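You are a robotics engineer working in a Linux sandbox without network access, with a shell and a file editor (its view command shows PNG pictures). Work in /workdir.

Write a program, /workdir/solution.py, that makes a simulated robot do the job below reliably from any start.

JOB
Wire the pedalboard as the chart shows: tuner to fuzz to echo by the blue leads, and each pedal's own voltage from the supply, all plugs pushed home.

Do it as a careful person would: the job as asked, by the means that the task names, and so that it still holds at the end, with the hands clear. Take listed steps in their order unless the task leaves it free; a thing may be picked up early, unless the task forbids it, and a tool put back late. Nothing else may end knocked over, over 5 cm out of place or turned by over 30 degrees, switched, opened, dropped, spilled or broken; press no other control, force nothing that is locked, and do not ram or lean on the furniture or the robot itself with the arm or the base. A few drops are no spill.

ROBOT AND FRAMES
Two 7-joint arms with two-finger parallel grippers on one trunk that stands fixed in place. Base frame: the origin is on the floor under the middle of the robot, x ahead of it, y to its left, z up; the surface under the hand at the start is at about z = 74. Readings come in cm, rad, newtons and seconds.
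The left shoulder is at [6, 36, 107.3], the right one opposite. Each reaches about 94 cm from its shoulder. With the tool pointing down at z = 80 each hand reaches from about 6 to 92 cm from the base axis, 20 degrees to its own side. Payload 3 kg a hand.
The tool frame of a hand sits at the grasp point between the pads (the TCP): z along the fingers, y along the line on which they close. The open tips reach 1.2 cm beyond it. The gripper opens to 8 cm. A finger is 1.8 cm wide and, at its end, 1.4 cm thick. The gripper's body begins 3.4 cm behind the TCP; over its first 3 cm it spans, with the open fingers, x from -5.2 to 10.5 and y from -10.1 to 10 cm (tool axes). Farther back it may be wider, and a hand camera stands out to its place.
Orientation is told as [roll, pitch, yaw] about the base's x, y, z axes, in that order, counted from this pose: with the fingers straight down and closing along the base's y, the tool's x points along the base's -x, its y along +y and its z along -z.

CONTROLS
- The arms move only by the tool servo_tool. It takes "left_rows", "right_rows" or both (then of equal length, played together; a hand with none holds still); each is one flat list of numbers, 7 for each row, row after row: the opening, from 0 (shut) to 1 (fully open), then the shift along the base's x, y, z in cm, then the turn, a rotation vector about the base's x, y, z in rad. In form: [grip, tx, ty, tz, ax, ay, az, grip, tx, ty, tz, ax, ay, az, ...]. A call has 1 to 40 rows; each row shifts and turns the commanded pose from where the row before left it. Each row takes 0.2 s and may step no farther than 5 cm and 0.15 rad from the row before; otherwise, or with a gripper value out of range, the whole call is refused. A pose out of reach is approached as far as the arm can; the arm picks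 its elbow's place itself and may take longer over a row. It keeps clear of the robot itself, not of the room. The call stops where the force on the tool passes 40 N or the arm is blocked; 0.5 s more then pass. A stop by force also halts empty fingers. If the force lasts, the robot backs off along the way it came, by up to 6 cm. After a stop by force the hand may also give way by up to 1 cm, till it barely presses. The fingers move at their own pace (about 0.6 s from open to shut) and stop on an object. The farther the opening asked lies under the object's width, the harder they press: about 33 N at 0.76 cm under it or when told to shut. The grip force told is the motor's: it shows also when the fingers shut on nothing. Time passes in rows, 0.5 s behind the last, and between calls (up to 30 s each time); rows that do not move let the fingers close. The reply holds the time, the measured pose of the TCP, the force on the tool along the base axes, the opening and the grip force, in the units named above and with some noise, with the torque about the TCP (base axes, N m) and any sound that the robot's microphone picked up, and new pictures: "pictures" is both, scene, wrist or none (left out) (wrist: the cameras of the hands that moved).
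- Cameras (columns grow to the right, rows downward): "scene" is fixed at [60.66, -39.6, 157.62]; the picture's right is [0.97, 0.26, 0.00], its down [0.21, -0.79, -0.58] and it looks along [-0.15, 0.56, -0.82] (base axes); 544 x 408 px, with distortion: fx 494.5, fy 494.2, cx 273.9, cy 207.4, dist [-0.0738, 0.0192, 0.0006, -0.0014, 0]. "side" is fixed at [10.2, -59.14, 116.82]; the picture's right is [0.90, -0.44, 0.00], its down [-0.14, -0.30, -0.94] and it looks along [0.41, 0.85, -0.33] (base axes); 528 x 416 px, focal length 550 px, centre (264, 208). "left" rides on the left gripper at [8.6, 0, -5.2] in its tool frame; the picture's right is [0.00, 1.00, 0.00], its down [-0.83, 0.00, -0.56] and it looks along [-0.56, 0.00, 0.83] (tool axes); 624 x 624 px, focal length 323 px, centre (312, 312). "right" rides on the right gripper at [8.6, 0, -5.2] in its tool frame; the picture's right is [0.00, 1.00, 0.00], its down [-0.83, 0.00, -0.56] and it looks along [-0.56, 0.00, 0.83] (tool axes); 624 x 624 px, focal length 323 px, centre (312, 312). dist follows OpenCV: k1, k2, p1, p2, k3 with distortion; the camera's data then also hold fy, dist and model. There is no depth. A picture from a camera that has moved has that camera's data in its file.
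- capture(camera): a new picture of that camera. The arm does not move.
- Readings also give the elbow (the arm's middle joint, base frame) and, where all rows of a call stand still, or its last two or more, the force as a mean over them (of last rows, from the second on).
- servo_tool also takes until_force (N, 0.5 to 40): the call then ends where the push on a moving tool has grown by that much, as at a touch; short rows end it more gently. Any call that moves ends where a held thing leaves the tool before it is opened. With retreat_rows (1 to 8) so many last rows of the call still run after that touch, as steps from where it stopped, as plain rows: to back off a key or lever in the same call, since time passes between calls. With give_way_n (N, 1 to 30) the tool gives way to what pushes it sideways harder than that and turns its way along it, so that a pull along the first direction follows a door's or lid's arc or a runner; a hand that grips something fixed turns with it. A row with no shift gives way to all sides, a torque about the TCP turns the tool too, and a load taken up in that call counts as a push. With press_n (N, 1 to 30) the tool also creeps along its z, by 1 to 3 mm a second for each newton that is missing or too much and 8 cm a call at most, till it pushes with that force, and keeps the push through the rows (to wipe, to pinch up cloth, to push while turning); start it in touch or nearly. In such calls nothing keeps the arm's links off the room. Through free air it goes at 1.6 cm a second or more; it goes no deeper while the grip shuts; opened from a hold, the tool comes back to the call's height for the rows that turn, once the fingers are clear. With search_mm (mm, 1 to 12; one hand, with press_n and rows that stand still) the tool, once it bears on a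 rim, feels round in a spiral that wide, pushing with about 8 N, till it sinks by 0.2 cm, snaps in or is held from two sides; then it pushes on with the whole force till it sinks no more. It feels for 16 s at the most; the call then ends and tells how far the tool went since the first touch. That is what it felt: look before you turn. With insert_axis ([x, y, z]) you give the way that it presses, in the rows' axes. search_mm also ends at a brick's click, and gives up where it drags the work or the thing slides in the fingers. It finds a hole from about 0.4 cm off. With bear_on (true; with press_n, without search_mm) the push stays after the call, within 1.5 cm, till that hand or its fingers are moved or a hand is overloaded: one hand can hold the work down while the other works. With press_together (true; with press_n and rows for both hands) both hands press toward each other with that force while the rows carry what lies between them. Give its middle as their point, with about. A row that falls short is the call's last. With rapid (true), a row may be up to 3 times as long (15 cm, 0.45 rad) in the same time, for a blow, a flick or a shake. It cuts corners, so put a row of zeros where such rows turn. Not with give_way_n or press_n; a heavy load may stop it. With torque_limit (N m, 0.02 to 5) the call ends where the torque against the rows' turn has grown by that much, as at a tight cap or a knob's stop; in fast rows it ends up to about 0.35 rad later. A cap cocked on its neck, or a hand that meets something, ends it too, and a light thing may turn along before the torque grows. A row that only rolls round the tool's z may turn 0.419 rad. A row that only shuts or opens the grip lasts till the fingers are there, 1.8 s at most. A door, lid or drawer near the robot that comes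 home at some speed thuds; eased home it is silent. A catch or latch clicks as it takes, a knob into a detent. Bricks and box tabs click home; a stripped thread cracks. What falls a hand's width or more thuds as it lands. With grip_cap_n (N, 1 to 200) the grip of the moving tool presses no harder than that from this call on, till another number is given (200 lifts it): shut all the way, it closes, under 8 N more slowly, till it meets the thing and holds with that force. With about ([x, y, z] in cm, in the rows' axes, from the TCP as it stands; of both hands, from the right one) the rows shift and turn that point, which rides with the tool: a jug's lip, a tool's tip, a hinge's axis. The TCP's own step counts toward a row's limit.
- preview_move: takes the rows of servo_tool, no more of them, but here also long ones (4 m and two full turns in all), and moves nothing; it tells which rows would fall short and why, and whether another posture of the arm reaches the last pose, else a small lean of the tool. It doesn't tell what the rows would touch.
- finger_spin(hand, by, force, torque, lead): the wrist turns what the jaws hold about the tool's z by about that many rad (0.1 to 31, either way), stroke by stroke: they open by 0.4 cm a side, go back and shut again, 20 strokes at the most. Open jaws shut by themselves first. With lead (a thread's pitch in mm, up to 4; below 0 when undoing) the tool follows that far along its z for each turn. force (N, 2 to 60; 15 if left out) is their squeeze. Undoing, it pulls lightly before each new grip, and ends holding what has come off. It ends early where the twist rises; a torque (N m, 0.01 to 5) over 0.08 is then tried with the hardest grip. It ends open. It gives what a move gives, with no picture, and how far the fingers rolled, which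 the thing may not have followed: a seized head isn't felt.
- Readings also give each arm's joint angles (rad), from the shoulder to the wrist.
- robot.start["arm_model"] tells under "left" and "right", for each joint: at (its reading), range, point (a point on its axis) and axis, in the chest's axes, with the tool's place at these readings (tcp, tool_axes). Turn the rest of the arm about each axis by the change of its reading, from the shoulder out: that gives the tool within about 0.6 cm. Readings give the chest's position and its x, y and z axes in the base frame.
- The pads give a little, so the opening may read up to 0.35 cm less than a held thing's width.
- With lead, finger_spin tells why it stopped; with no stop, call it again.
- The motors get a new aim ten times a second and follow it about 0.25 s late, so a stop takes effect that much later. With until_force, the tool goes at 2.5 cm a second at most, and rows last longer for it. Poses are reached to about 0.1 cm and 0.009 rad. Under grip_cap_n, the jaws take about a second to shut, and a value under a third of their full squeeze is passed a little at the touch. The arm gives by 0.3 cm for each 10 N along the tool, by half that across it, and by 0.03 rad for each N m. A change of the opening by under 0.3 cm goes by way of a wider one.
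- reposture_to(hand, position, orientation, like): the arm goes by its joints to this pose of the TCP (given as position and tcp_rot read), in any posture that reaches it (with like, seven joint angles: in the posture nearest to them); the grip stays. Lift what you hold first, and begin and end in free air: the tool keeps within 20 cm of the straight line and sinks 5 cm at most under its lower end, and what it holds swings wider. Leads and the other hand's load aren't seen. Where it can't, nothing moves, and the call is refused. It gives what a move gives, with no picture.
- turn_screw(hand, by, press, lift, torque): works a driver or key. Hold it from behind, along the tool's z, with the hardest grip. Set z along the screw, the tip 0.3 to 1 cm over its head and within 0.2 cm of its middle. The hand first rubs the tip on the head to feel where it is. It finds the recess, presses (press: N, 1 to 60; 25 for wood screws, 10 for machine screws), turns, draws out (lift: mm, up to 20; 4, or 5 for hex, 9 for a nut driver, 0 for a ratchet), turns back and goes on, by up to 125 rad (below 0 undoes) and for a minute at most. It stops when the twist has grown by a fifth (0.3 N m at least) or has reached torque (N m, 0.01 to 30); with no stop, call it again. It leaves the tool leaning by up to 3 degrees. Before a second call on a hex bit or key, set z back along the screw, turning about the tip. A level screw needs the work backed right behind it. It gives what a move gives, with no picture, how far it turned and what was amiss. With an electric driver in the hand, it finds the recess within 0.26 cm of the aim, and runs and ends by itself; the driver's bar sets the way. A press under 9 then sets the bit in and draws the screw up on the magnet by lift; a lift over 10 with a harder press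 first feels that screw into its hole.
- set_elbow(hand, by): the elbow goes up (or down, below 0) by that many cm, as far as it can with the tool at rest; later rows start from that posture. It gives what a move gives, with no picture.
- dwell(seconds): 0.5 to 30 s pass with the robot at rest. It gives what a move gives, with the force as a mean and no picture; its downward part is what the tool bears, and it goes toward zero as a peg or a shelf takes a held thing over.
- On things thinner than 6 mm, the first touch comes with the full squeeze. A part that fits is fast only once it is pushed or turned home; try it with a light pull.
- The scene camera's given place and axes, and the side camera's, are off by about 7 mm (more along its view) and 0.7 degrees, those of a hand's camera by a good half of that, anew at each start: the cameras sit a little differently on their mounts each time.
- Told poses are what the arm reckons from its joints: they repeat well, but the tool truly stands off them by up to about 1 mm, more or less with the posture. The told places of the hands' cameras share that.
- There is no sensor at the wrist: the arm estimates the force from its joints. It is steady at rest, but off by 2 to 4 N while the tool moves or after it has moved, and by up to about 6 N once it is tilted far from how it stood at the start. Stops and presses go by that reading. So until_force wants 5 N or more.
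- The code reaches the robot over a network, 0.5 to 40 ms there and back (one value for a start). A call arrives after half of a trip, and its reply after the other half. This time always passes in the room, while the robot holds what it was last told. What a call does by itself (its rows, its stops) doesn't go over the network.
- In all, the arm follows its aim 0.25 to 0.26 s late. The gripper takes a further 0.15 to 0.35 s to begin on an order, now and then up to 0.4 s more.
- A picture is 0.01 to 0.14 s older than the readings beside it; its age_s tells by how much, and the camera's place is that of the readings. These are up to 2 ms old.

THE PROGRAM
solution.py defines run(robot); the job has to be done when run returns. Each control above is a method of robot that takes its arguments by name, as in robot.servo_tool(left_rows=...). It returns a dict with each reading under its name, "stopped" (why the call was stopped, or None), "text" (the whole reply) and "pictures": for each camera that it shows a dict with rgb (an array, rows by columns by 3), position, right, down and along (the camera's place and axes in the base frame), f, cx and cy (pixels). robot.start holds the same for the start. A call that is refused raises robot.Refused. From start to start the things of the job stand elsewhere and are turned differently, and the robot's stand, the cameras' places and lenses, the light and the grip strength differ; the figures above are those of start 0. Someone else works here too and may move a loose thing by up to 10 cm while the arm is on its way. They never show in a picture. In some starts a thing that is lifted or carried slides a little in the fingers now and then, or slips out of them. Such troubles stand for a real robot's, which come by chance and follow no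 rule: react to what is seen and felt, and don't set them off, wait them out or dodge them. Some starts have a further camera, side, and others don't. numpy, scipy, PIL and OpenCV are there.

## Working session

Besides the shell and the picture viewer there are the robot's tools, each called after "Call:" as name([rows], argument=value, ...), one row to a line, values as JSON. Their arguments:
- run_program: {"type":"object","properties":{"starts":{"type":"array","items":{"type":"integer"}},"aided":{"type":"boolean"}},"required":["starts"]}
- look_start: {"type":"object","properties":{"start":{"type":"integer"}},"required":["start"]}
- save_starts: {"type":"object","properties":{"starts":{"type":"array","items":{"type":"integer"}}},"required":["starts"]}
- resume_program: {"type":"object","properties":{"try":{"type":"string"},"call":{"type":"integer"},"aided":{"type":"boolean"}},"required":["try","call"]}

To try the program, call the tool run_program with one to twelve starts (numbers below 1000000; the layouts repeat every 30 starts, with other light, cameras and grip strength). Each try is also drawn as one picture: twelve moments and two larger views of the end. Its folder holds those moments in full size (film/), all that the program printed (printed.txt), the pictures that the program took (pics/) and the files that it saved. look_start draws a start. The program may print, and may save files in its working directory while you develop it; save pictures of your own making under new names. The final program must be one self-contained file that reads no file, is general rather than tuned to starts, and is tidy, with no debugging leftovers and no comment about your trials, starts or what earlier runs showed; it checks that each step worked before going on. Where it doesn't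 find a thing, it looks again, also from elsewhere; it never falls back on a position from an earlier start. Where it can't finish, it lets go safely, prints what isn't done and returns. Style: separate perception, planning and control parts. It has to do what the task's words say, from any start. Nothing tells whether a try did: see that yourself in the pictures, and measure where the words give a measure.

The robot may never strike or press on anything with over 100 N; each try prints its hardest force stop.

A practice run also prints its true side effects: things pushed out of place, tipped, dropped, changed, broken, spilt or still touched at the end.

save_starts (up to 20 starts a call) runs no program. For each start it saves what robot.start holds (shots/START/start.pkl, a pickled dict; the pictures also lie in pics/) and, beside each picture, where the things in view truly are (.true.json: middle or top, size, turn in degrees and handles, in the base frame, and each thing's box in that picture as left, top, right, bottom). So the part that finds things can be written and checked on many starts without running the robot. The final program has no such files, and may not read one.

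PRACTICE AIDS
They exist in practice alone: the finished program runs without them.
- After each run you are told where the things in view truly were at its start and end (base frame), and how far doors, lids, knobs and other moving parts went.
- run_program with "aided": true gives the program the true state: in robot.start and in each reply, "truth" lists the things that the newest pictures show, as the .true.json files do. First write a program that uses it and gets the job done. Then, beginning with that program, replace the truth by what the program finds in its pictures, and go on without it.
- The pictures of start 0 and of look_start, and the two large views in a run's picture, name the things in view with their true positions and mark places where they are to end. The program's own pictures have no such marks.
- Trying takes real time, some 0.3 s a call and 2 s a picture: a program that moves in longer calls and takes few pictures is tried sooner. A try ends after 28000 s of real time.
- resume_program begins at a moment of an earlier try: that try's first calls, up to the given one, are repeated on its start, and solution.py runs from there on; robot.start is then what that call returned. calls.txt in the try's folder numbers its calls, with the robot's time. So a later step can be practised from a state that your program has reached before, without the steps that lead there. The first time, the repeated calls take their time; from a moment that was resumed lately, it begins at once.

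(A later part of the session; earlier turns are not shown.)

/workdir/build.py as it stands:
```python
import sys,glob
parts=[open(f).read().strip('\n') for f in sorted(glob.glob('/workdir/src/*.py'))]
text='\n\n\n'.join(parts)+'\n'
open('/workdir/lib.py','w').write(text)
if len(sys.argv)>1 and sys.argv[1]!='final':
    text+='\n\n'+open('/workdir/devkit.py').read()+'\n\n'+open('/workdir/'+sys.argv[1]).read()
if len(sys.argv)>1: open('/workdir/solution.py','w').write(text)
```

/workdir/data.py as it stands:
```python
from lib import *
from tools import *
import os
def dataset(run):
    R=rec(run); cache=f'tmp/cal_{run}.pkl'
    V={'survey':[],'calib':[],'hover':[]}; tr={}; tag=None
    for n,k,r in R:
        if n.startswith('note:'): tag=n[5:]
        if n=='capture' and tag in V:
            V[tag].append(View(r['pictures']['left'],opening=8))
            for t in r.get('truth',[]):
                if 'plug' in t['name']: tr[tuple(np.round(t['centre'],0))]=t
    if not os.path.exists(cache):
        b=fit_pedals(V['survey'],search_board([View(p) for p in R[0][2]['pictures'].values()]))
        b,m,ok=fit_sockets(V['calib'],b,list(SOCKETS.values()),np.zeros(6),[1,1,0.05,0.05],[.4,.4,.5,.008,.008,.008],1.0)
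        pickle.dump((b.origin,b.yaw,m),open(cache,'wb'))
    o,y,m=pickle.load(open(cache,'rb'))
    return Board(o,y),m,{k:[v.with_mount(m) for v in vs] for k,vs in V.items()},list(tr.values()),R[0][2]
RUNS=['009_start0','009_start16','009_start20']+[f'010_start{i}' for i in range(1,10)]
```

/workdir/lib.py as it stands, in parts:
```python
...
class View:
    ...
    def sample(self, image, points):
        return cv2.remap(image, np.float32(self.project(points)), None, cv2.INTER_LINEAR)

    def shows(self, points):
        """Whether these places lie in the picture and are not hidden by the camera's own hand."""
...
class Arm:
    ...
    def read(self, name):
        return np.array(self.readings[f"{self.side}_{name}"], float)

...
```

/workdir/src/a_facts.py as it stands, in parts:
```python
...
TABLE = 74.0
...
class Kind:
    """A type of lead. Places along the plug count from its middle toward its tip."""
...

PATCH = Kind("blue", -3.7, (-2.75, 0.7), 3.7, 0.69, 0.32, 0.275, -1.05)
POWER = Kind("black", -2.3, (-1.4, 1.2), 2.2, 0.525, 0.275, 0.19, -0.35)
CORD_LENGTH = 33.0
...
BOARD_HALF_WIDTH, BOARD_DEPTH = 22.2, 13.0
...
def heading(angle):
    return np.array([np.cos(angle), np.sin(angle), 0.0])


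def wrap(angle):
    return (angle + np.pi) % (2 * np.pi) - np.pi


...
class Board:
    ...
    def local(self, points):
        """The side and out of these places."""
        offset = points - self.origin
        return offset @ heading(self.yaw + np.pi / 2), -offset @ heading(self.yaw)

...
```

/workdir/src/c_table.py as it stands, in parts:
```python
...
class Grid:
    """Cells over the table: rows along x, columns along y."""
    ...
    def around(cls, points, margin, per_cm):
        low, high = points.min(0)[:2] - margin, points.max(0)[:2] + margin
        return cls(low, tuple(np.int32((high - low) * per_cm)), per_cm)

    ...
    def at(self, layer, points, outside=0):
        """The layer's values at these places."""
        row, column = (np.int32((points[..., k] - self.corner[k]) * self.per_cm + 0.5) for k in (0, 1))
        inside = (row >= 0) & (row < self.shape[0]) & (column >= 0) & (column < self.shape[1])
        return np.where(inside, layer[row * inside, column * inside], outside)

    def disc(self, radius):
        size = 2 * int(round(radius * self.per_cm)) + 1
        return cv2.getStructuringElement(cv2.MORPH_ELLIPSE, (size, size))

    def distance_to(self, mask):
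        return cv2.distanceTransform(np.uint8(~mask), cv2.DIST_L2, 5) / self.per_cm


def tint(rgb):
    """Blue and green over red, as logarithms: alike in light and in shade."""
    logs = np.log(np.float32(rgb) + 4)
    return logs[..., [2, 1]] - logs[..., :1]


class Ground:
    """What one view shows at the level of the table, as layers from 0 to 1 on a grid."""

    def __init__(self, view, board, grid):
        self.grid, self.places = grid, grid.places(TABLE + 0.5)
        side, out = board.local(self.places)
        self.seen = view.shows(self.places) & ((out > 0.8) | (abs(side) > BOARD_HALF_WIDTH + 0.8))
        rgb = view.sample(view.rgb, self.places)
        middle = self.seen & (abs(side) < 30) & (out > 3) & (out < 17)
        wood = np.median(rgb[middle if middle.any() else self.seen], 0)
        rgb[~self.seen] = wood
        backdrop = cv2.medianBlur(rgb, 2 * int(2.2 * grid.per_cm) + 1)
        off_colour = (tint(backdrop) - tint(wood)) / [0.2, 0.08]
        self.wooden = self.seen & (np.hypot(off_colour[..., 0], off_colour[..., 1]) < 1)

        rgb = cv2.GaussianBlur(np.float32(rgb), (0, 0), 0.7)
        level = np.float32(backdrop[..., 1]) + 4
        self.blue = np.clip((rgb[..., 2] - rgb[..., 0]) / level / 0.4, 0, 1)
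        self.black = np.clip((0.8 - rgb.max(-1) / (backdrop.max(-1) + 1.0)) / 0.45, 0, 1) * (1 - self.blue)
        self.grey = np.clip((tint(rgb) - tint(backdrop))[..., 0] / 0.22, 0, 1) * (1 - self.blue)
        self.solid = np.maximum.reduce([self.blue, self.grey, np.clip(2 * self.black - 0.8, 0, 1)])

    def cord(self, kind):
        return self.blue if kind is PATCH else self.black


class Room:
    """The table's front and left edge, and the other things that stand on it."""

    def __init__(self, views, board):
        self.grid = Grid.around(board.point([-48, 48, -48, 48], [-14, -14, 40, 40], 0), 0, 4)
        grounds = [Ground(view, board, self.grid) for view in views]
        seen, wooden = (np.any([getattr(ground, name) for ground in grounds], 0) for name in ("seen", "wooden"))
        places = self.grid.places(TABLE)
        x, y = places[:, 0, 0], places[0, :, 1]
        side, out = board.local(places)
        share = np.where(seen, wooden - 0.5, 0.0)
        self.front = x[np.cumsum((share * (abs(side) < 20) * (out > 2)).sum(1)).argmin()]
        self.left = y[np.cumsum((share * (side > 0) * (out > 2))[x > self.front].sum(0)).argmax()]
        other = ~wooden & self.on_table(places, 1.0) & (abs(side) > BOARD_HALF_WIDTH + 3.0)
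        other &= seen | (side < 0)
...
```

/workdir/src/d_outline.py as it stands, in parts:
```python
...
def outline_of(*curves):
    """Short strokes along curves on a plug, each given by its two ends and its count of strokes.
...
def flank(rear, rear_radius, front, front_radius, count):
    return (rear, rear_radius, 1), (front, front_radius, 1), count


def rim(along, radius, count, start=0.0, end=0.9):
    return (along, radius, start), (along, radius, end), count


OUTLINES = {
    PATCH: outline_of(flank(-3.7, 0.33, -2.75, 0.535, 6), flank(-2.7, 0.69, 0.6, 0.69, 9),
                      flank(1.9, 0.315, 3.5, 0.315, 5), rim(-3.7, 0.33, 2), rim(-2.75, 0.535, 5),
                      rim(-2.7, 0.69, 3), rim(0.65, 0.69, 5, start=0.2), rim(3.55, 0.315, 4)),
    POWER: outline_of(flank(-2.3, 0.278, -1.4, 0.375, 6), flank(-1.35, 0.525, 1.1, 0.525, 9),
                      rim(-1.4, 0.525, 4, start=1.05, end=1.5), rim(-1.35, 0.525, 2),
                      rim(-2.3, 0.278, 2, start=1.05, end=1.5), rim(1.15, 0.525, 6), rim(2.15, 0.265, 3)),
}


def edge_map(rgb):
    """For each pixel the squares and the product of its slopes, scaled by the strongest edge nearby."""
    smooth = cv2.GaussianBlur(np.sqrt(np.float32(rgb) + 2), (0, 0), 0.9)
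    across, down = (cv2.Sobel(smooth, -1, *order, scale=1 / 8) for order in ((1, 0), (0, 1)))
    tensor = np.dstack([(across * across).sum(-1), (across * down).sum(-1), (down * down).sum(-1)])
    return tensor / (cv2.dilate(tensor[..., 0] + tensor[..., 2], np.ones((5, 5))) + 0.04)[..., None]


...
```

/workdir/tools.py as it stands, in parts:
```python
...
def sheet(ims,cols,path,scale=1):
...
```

View /workdir/tmp/a.png

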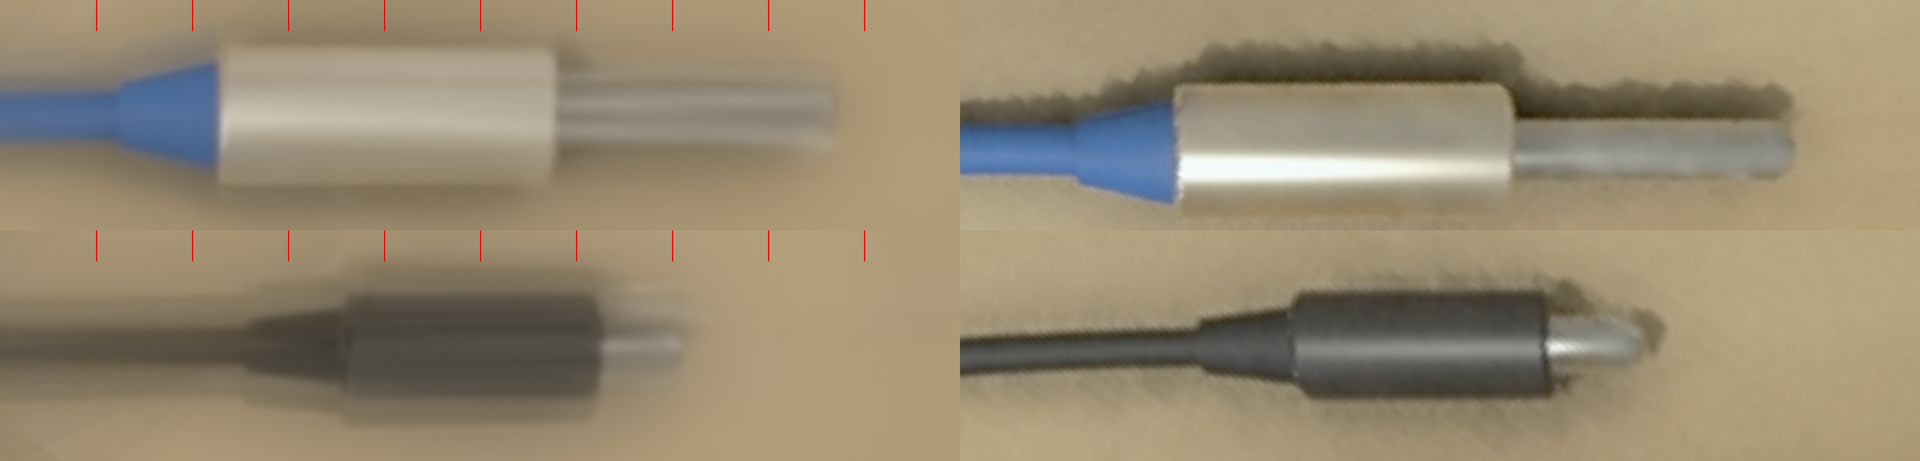

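```bash
cd /workdir && python - <<'EOF'
import re
s=open('src/a_facts.py').read()
s=s.replace('PATCH = Kind("blue", -3.7, (-2.75, 0.7), 3.7, 0.69, 0.32, 0.275, -1.05)','PATCH = Kind("blue", -3.75, (-2.8, 0.7), 3.7, 0.7, 0.32, 0.275, -1.05)')
s=s.replace('POWER = Kind("black", -2.3, (-1.4, 1.2), 2.2, 0.525, 0.275, 0.19, -0.35)','POWER = Kind("black", -2.28, (-1.27, 1.3), 2.2, 0.525, 0.275, 0.19, -0.35)')
open('src/a_facts.py','w').write(s)
s=open('src/d_outline.py').read()
a=s.index('OUTLINES = {'); b=s.index('def edge_map')
s=s[:a]+'''OUTLINES = {
    PATCH: outline_of(flank(-3.75, 0.335, -2.8, 0.545, 6), flank(-2.7, 0.7, 0.6, 0.7, 9),
                      flank(1.9, 0.32, 3.5, 0.32, 5), rim(-3.75, 0.335, 2), rim(-2.8, 0.545, 5),
                      rim(-2.72, 0.7, 3), rim(0.63, 0.7, 5, start=0.2), rim(3.55, 0.32, 4)),
    POWER: outline_of(flank(-2.28, 0.278, -1.27, 0.375, 6), flank(-1.2, 0.525, 1.2, 0.525, 9),
                      rim(-1.22, 0.525, 4, start=1.05, end=1.5), rim(-1.22, 0.525, 2),
                      rim(-2.28, 0.278, 2, start=1.05, end=1.5), rim(1.25, 0.525, 6), rim(2.08, 0.265, 3)),
}


'''+s[b:]
open('src/d_outline.py','w').write(s)

s=open('src/c_table.py').read()
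a=s.index('class Ground:'); 
s=s[:a]+'''class Ground:
    """What one view shows at the level of the table, as layers from 0 to 1 on a grid."""

    def __init__(self, view, board, grid):
        self.view, self.grid, self.places = view, grid, grid.places(TABLE + 0.6)
        side, out = board.local(self.places)
        self.seen = view.shows(self.places) & ((out > 0.8) | (abs(side) > BOARD_HALF_WIDTH + 0.8))
        rgb = view.sample(view.rgb, self.places)
        middle = self.seen & (abs(side) < 30) & (out > 3) & (out < 17)
        wood = np.median(rgb[middle if middle.any() else self.seen], 0)
        rgb[~self.seen] = wood
        backdrop = cv2.medianBlur(rgb, 2 * int(2.2 * grid.per_cm) + 1)
        off_colour = (tint(backdrop) - tint(wood)) / [0.2, 0.08]
        self.wooden = (self.seen & (np.hypot(off_colour[..., 0], off_colour[..., 1]) < 1)
                       & (backdrop[..., 0] > 0.42 * wood[0]))

        rgb = cv2.GaussianBlur(np.float32(rgb), (0, 0), 0.7)
        level = np.float32(backdrop[..., 1]) + 4
        self.blue = np.clip((rgb[..., 2] - rgb[..., 0]) / level / 0.4, 0, 1)
        self.black = np.clip((0.8 - rgb.max(-1) / (backdrop.max(-1) + 1.0)) / 0.45, 0, 1) * (1 - self.blue)
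        self.grey = np.clip((tint(rgb) - tint(backdrop))[..., 0] / 0.22, 0, 1) * (1 - self.blue)
        self.solid = np.maximum.reduce([self.blue, self.grey, np.clip(2 * self.black - 0.8, 0, 1)])

    def cord(self, kind):
        return self.blue if kind is PATCH else self.black


class Room:
    """The table's front and left edge, and the other things that stand on it."""

    def __init__(self, views, board):
        self.grid = Grid.around(board.point([-48, 48, -48, 48], [-14, -14, 40, 40], 0), 0, 4)
        grounds = [Ground(view, board, self.grid) for view in views]
        seen, wooden = (np.any([getattr(ground, name) for ground in grounds], 0) for name in ("seen", "wooden"))
        places = self.grid.places(TABLE)
        x, y = places[:, 0, 0], places[0, :, 1]
        side, out = board.local(places)
        share = np.where(seen, wooden - 0.5, 0.0)
        self.front = x[np.cumsum((share * (abs(side) < 20) * (out > 2)).sum(1)).argmin()]
        self.left = y[np.cumsum((share * (side > 0) * (out > 2))[x > self.front].sum(0)).argmax()]
        other = ~wooden & (self.to_edge(places) > 1.0) & (abs(side) > BOARD_HALF_WIDTH + 3.0)
        other &= seen | (side < 0)
        other = cv2.morphologyEx(np.uint8(other), cv2.MORPH_OPEN, self.grid.disc(1.5))
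        self.tall = cv2.morphologyEx(other, cv2.MORPH_CLOSE, self.grid.disc(4.0)) > 0
        self.tall_distance = self.grid.distance_to(self.tall)

    def to_edge(self, points):
        return np.minimum(points[..., 0] - self.front, self.left - points[..., 1])

    def to_tall(self, points):
        return self.grid.at(self.tall_distance, points)


@dataclass(frozen=True, eq=False)
class Plug:
    """A plug that lies level."""
    kind: Kind
    middle: np.ndarray
    yaw: float
    quality: float = 1.0

    def point(self, along):
        return self.middle + np.asarray(along)[..., None] * heading(self.yaw)

    def covers(self, points, margin):
        offset = points - self.middle
        along, across = offset @ heading(self.yaw), offset @ heading(self.yaw + np.pi / 2)
        radius = np.where(along > self.kind.body[1] + margin, self.kind.shaft_radius, self.kind.radius)
        return (along > self.kind.boot - margin) & (along < self.kind.tip + margin) & (abs(across) < radius + margin)

    def same_as(self, other, within=1.5):
        return (self.kind is other.kind and np.linalg.norm((self.middle - other.middle)[:2]) < within
                and abs(wrap(self.yaw - other.yaw)) < 0.5)


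def strip(start, end, offsets):
    return np.array(list(product(np.arange(start, end + 0.01, 0.2), offsets)))


# How a plug looks from above: a layer, its weight, and the places (along, across) to average it over.
LOOKS = {
    PATCH: [("blue", 0.2, strip(-4.9, -3.7, [0])), ("blue", 0.3, strip(-3.35, -2.95, [-0.3, 0, 0.3])),
            ("grey", 0.3, strip(-2.4, 0.4, [-0.55, 0, 0.55])), ("grey", 0.2, strip(1.0, 3.4, [-0.15, 0.15])),
            ("blue", -0.3, strip(-2.5, -1.7, [-0.3, 0.3])), ("solid", -0.3, strip(-2.4, 0.4, [-1.05, 1.05])),
            ("solid", -0.3, strip(1.3, 3.5, [-0.7, 0.7]))],
    POWER: [("black", 0.2, strip(-3.6, -1.4, [0])), ("black", 0.45, strip(-1.1, 1.1, [-0.38, 0, 0.38])),
            ("grey", 0.25, strip(-1.1, 1.1, [-0.4, 0.4])), ("grey", 0.1, strip(1.5, 1.9, [0])),
            ("black", -0.3, strip(-1.1, 1.1, [-0.9, 0.9])), ("black", -0.3, strip(-3.5, -2.3, [-0.55, 0.55])),
            ("black", -0.45, strip(1.8, 3.2, [-0.3, 0, 0.3]))],
}


def plug_quality(ground, kind, middles, yaws):
    """How well plugs at these middles (n, 2) and yaws (n) match the picture."""
    ahead = np.stack([np.cos(yaws), np.sin(yaws)], -1)[:, None]
    left = ahead[..., ::-1] * [-1, 1]
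    return sum(weight * ground.grid.at(getattr(ground, layer), middles[:, None] + places[:, :1] * ahead
                                       + places[:, 1:] * left).mean(-1)
               for layer, weight, places in LOOKS[kind])


def find_plugs(ground, kind, free, least=0.5):
    """What looks like a plug of this kind within the mask `free`, the clearest first."""
    anchor = -3.15 if kind is PATCH else 0.0
    thick = free & (cv2.blur(ground.cord(kind), (7, 7)) > 0.72)
    seeds = ground.places[::2, ::2, :2][thick[::2, ::2]]
    yaws = np.tile(np.radians(np.arange(0, 360, 10)), len(seeds))
    anchors = np.repeat(seeds, 36, 0)
    middles = anchors - anchor * np.c_[np.cos(yaws), np.sin(yaws)]
    quality = plug_quality(ground, kind, middles, yaws)
    nudges = np.array(list(product(*[np.arange(-0.3, 0.31, 0.1)] * 2, np.arange(-0.1, 0.11, 0.025))))
    plugs = []
    while len(quality) and quality.max() > least - 0.12:
        best = quality.argmax()
        near = np.r_[middles[best], yaws[best]] + nudges
        refined = plug_quality(ground, kind, near[:, :2], near[:, 2])
        x, y, yaw = near[refined > refined.max() - 0.02].mean(0)
        plug = Plug(kind, np.array([x, y, TABLE + kind.radius]), wrap(yaw), refined.max())
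        quality[plug.covers(np.c_[anchors, 0 * yaws], 0.15) | (np.hypot(*(anchors - anchors[best]).T) < 0.3)] = -1
        if plug.quality > least:
            plugs.append(plug)
    return plugs


def follow_cord(ground, plug, ends):
    """Follow the cord from a plug, to each of the plugs `ends`.

    Returns for each of them, and last for an open end, the best way's flaws and its places.
    """
    step, turns, width = 0.6, np.linspace(-0.39, 0.39, 13), 250
    along_cord = cv2.GaussianBlur(ground.cord(plug.kind), (0, 0), 0.08 * ground.grid.per_cm)
    support = np.maximum.reduce([np.minimum(1.15 * along_cord, 1), 0.65 * ground.blue, 0.45 * ~ground.seen])
    ways = plug.point([[plug.kind.boot]])[..., :2]
    angles, bends, flaws = np.array([plug.yaw + np.pi]), np.zeros(1), np.zeros(1)
    found = [(np.inf, None)] * (len(ends) + 1)
    for length in np.arange(step, CORD_LENGTH + 5, step):
        parent, turn = np.repeat(np.arange(len(ways)), len(turns)), np.tile(turns, len(ways))
        angles = angles[parent] + turn
        heads = ways[parent, -1] + step * np.c_[np.cos(angles), np.sin(angles)]
        flaws = (flaws[parent] + step * (1 - ground.grid.at(support, heads, 0.45))
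                 + 2.0 * (turn - bends[parent]) ** 2 + 0.7 * turn ** 2)
        order = flaws.argsort()
        cells = np.int64(np.c_[heads[order] / 0.2, angles[order] / 0.15]) @ [1 << 32, 1 << 16, 1]
        keep = order[np.sort(np.unique(cells, return_index=True)[1])[:width]]
        ways = np.concatenate([ways[parent[keep]], heads[keep, None]], 1)
        angles, bends, flaws = angles[keep], turn[keep], flaws[keep]
        if length < CORD_LENGTH:
            found[-1] = (flaws[0], ways[0])
        for k, end in enumerate(ends):
            total = (flaws + 2 * np.hypot(*(ways[:, -1] - end.point(end.kind.boot)[:2]).T)
                     + 4 * (1 - np.cos(angles - end.yaw)) + max(abs(length - CORD_LENGTH) - 2, 0))
            found[k] = min(found[k], (total.min(), ways[total.argmin()]), key=lambda way: way[0])
    return found
'''
open('src/c_table.py','w').write(s)
EOF
python build.py; python t9.py; cat > t6.py <<'EOF'
from data import *
import time,sys
ims=[]
def up(a): return np.ascontiguousarray(a[::-1,::-1])
stat={}
for run in RUNS[:12]:
    b,m,V,T,s=dataset(run)
    room=Room(V['survey'],b)
    g=Grid.around(b.point([-38,38],[[0],[30]],0).reshape(-1,3),1,10)
    for tag,v in [('S',v) for v in V['survey'][1:2]]+[('H',v) for v in V['hover']]:
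        G=Ground(v,b,g); o=''
        free=G.seen&(room.to_edge(G.places)>-1.5)&(room.to_tall(G.places)>0.5)&(b.local(G.places)[1]>-1)
        im=v.sample(v.rgb,G.places).copy(); px=lambda p:np.int32((p[...,:2]-g.corner)*10)[...,::-1]
        for kind,nm in((PATCH,'patch'),(POWER,'power')):
            P=find_plugs(G,kind,free); TT=[x for x in T if nm in x['name']]
            for p in P:
                d=[np.linalg.norm(p.middle[:2]-x['centre'][:2]) for x in TT]; x=TT[np.argmin(d)]; e=p.middle-x['centre']
                stat.setdefault((tag,nm,min(d)<1),[]).append([p.quality,e@heading(p.yaw),e@heading(p.yaw+1.57)])
            if tag=='S':
                t=time.time(); o+=' '+nm
                for p in P[:6]:
                    others=[q for q in P[:6] if q is not p]; F=follow_cord(G,p,others); k=np.argsort([f[0] for f in F[:-1]])
                    o+=' %.2f:%.0f/%.0f/%.0f'%(p.quality,F[k[0]][0],F[k[1]][0],F[-1][0])
                    cv2.polylines(im,[px(F[k[0]][1])],False,(0,255,0) if F[k[0]][0]<10 else (255,0,0),1); cv2.line(im,tuple(px(p.middle)),tuple(px(p.point(kind.tip))),(255,255,0),2)
        if tag=='S':
            im[room.to_tall(G.places)==0,0]=255; ims.append(up(im)); print(run[4:],o)
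print(time.time()-t)
for k,v in sorted(stat.items()): v=np.array(v); print(k,len(v),np.percentile(v[:,0],[0,10,50,90,100]).round(2),v[:,1:].mean(0).round(2),v[:,1:].std(0).round(2))
sheet(ims,3,'tmp/a.png',0.8)
EOF
python t6.py
```

```text
blue [ 0.64 -0.05 -0.56] pitch 0.007 q 0.51 [array([ 0.61, -0.04, -0.7 ])] 0.38s
blue [ 0.69 -0.05 -0.58] pitch 0.011 q 0.55 [array([ 0.66,  0.03, -0.64])] 0.32s
blue [ 0.67 -0.06 -0.58] pitch 0.011 q 0.51 [array([ 0.67,  0.06, -0.66])] 0.33s
blue [ 0.71 -0.06 -0.6 ] pitch 0.014 q 0.48 [array([ 0.69, -0.02, -0.68])] 0.23s
black [ 0.59  0.02 -0.69] pitch 0.012 q 0.44 [array([ 0.36,  0.07, -0.79])] 0.19s
black [ 0.54  0.02 -0.65] pitch 0.007 q 0.47 [array([ 0.4 ,  0.13, -0.8 ])] 0.27s
black [ 0.52  0.02 -0.65] pitch 0.006 q 0.51 [array([ 0.45,  0.03, -0.83])] 0.28s
black [ 0.53  0.02 -0.55] pitch 0.067 q 0.46 [array([ 0.43,  0.05, -0.82])] 0.29s
start0  patch 0.90:1/9/1 0.85:1/1/1 0.90:1/34/1 0.90:1/38/1 0.74:1/9/1 0.59:2/9/3 power 0.90:2/28/2 0.86:2/20/2 0.85:30/36/9 0.87:38/39/12 0.59:74/75/19 0.62:31/36/9
start16  patch 0.88:1/9/1 0.93:1/29/1 0.92:1/27/1 0.85:1/1/1 0.74:1/9/1 0.58:2/9/2 power 0.98:1/11/1 0.97:1/10/1 0.68:4/4/2
start20  patch 0.95:1/2/1 0.87:1/8/1 0.90:2/9/1 0.94:1/1/1 0.77:1/9/1 0.70:1/7/1 power 0.92:1/60/1 0.93:3/51/2 0.93:3/49/2 0.90:1/60/1
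start1  patch 0.90:1/3/1 0.87:2/2/1 0.89:1/41/1 0.89:1/37/1 0.67:3/4/3 0.75:2/4/1 power 0.85:1/16/1 0.90:2/33/2 0.84:1/20/1 0.89:2/35/1 0.51:50/51/17 0.55:18/21/8
start2  patch 0.93:1/9/1 0.86:1/9/1 0.83:1/1/1 0.92:1/1/1 0.81:1/9/1 0.72:1/9/1 power 0.96:1/50/1 0.88:3/49/2 0.95:1/48/1 0.67:3/47/2
start3  patch 0.92:1/9/1 0.87:1/1/1 0.87:1/1/1 0.74:1/1/1 0.71:1/1/1 0.78:1/9/1 power 0.89:2/8/2 0.84:5/6/3 0.84:4/10/4 0.88:2/5/2 0.53:58/65/11
start4  patch 0.89:39/39/15 0.89:27/28/10 0.90:1/64/1 0.95:1/68/1 0.76:40/40/15 0.75:26/26/10 power 0.85:1/3/1 0.85:1/8/1 0.84:1/9/1 0.81:1/7/1 0.59:2/8/2 0.52:23/31/12
start5  patch 0.97:1/7/1 0.93:1/1/1 0.87:1/33/1 0.86:1/36/1 0.84:1/7/1 power 0.95:1/7/1 0.93:1/30/1 0.88:2/21/2 0.84:2/28/2
start6  patch 0.94:1/9/1 0.87:1/1/1 0.87:1/39/1 0.87:1/40/1 0.81:1/9/1 0.55:2/9/2 power 0.97:21/40/10 0.97:28/40/17 0.91:3/56/3 0.89:3/50/2 0.53:21/27/13
start7  patch 0.94:1/2/1 0.84:1/1/1 0.90:1/43/1 0.85:1/44/1 0.83:1/1/1 0.74:1/2/1 power 0.97:1/57/1 0.95:2/52/1 0.87:1/24/1 0.87:1/29/1 0.53:57/62/12
start8  patch 0.88:2/9/1 0.85:1/46/1 0.88:1/50/1 0.87:2/2/2 0.72:2/9/1 0.51:4/10/4 power 0.92:1/27/1 0.92:1/26/1 0.90:3/35/3 0.83:3/34/3
start9  patch 0.88:1/1/1 0.91:1/1/1 0.83:1/40/1 0.86:1/40/1 0.77:1/1/1 0.74:1/1/1 power 0.89:11/16/8 0.91:2/11/1 0.85:5/16/5 0.90:2/10/1 0.59:10/16/8 0.53:16/21/8
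1.3996422290802002
('H', 'patch', np.False_) 52 [0.5  0.51 0.54 0.6  0.63] [-2.82 -1.  ] [1.75 3.18]
('H', 'patch', np.True_) 107 [0.54 0.68 0.84 0.92 0.99] [-0.03  0.1 ] [0.3  0.19]
('H', 'power', np.False_) 91 [0.5  0.51 0.54 0.61 0.73] [4.97 0.76] [6.86 4.44]
('H', 'power', np.True_) 87 [0.51 0.63 0.88 0.96 0.98] [0.04 0.04] [0.2  0.16]
('S', 'patch', np.False_) 20 [0.5  0.51 0.54 0.59 0.67] [-3.17 -0.25] [6.43 1.54]
('S', 'patch', np.True_) 83 [0.59 0.7  0.85 0.93 0.97] [0.01 0.02] [0.31 0.16]
('S', 'power', np.False_) 15 [0.5  0.51 0.53 0.59 0.59] [2.01 0.97] [10.22  7.72]
('S', 'power', np.True_) 49 [0.62 0.82 0.89 0.96 0.98] [0.01 0.01] [0.2  0.15]
```

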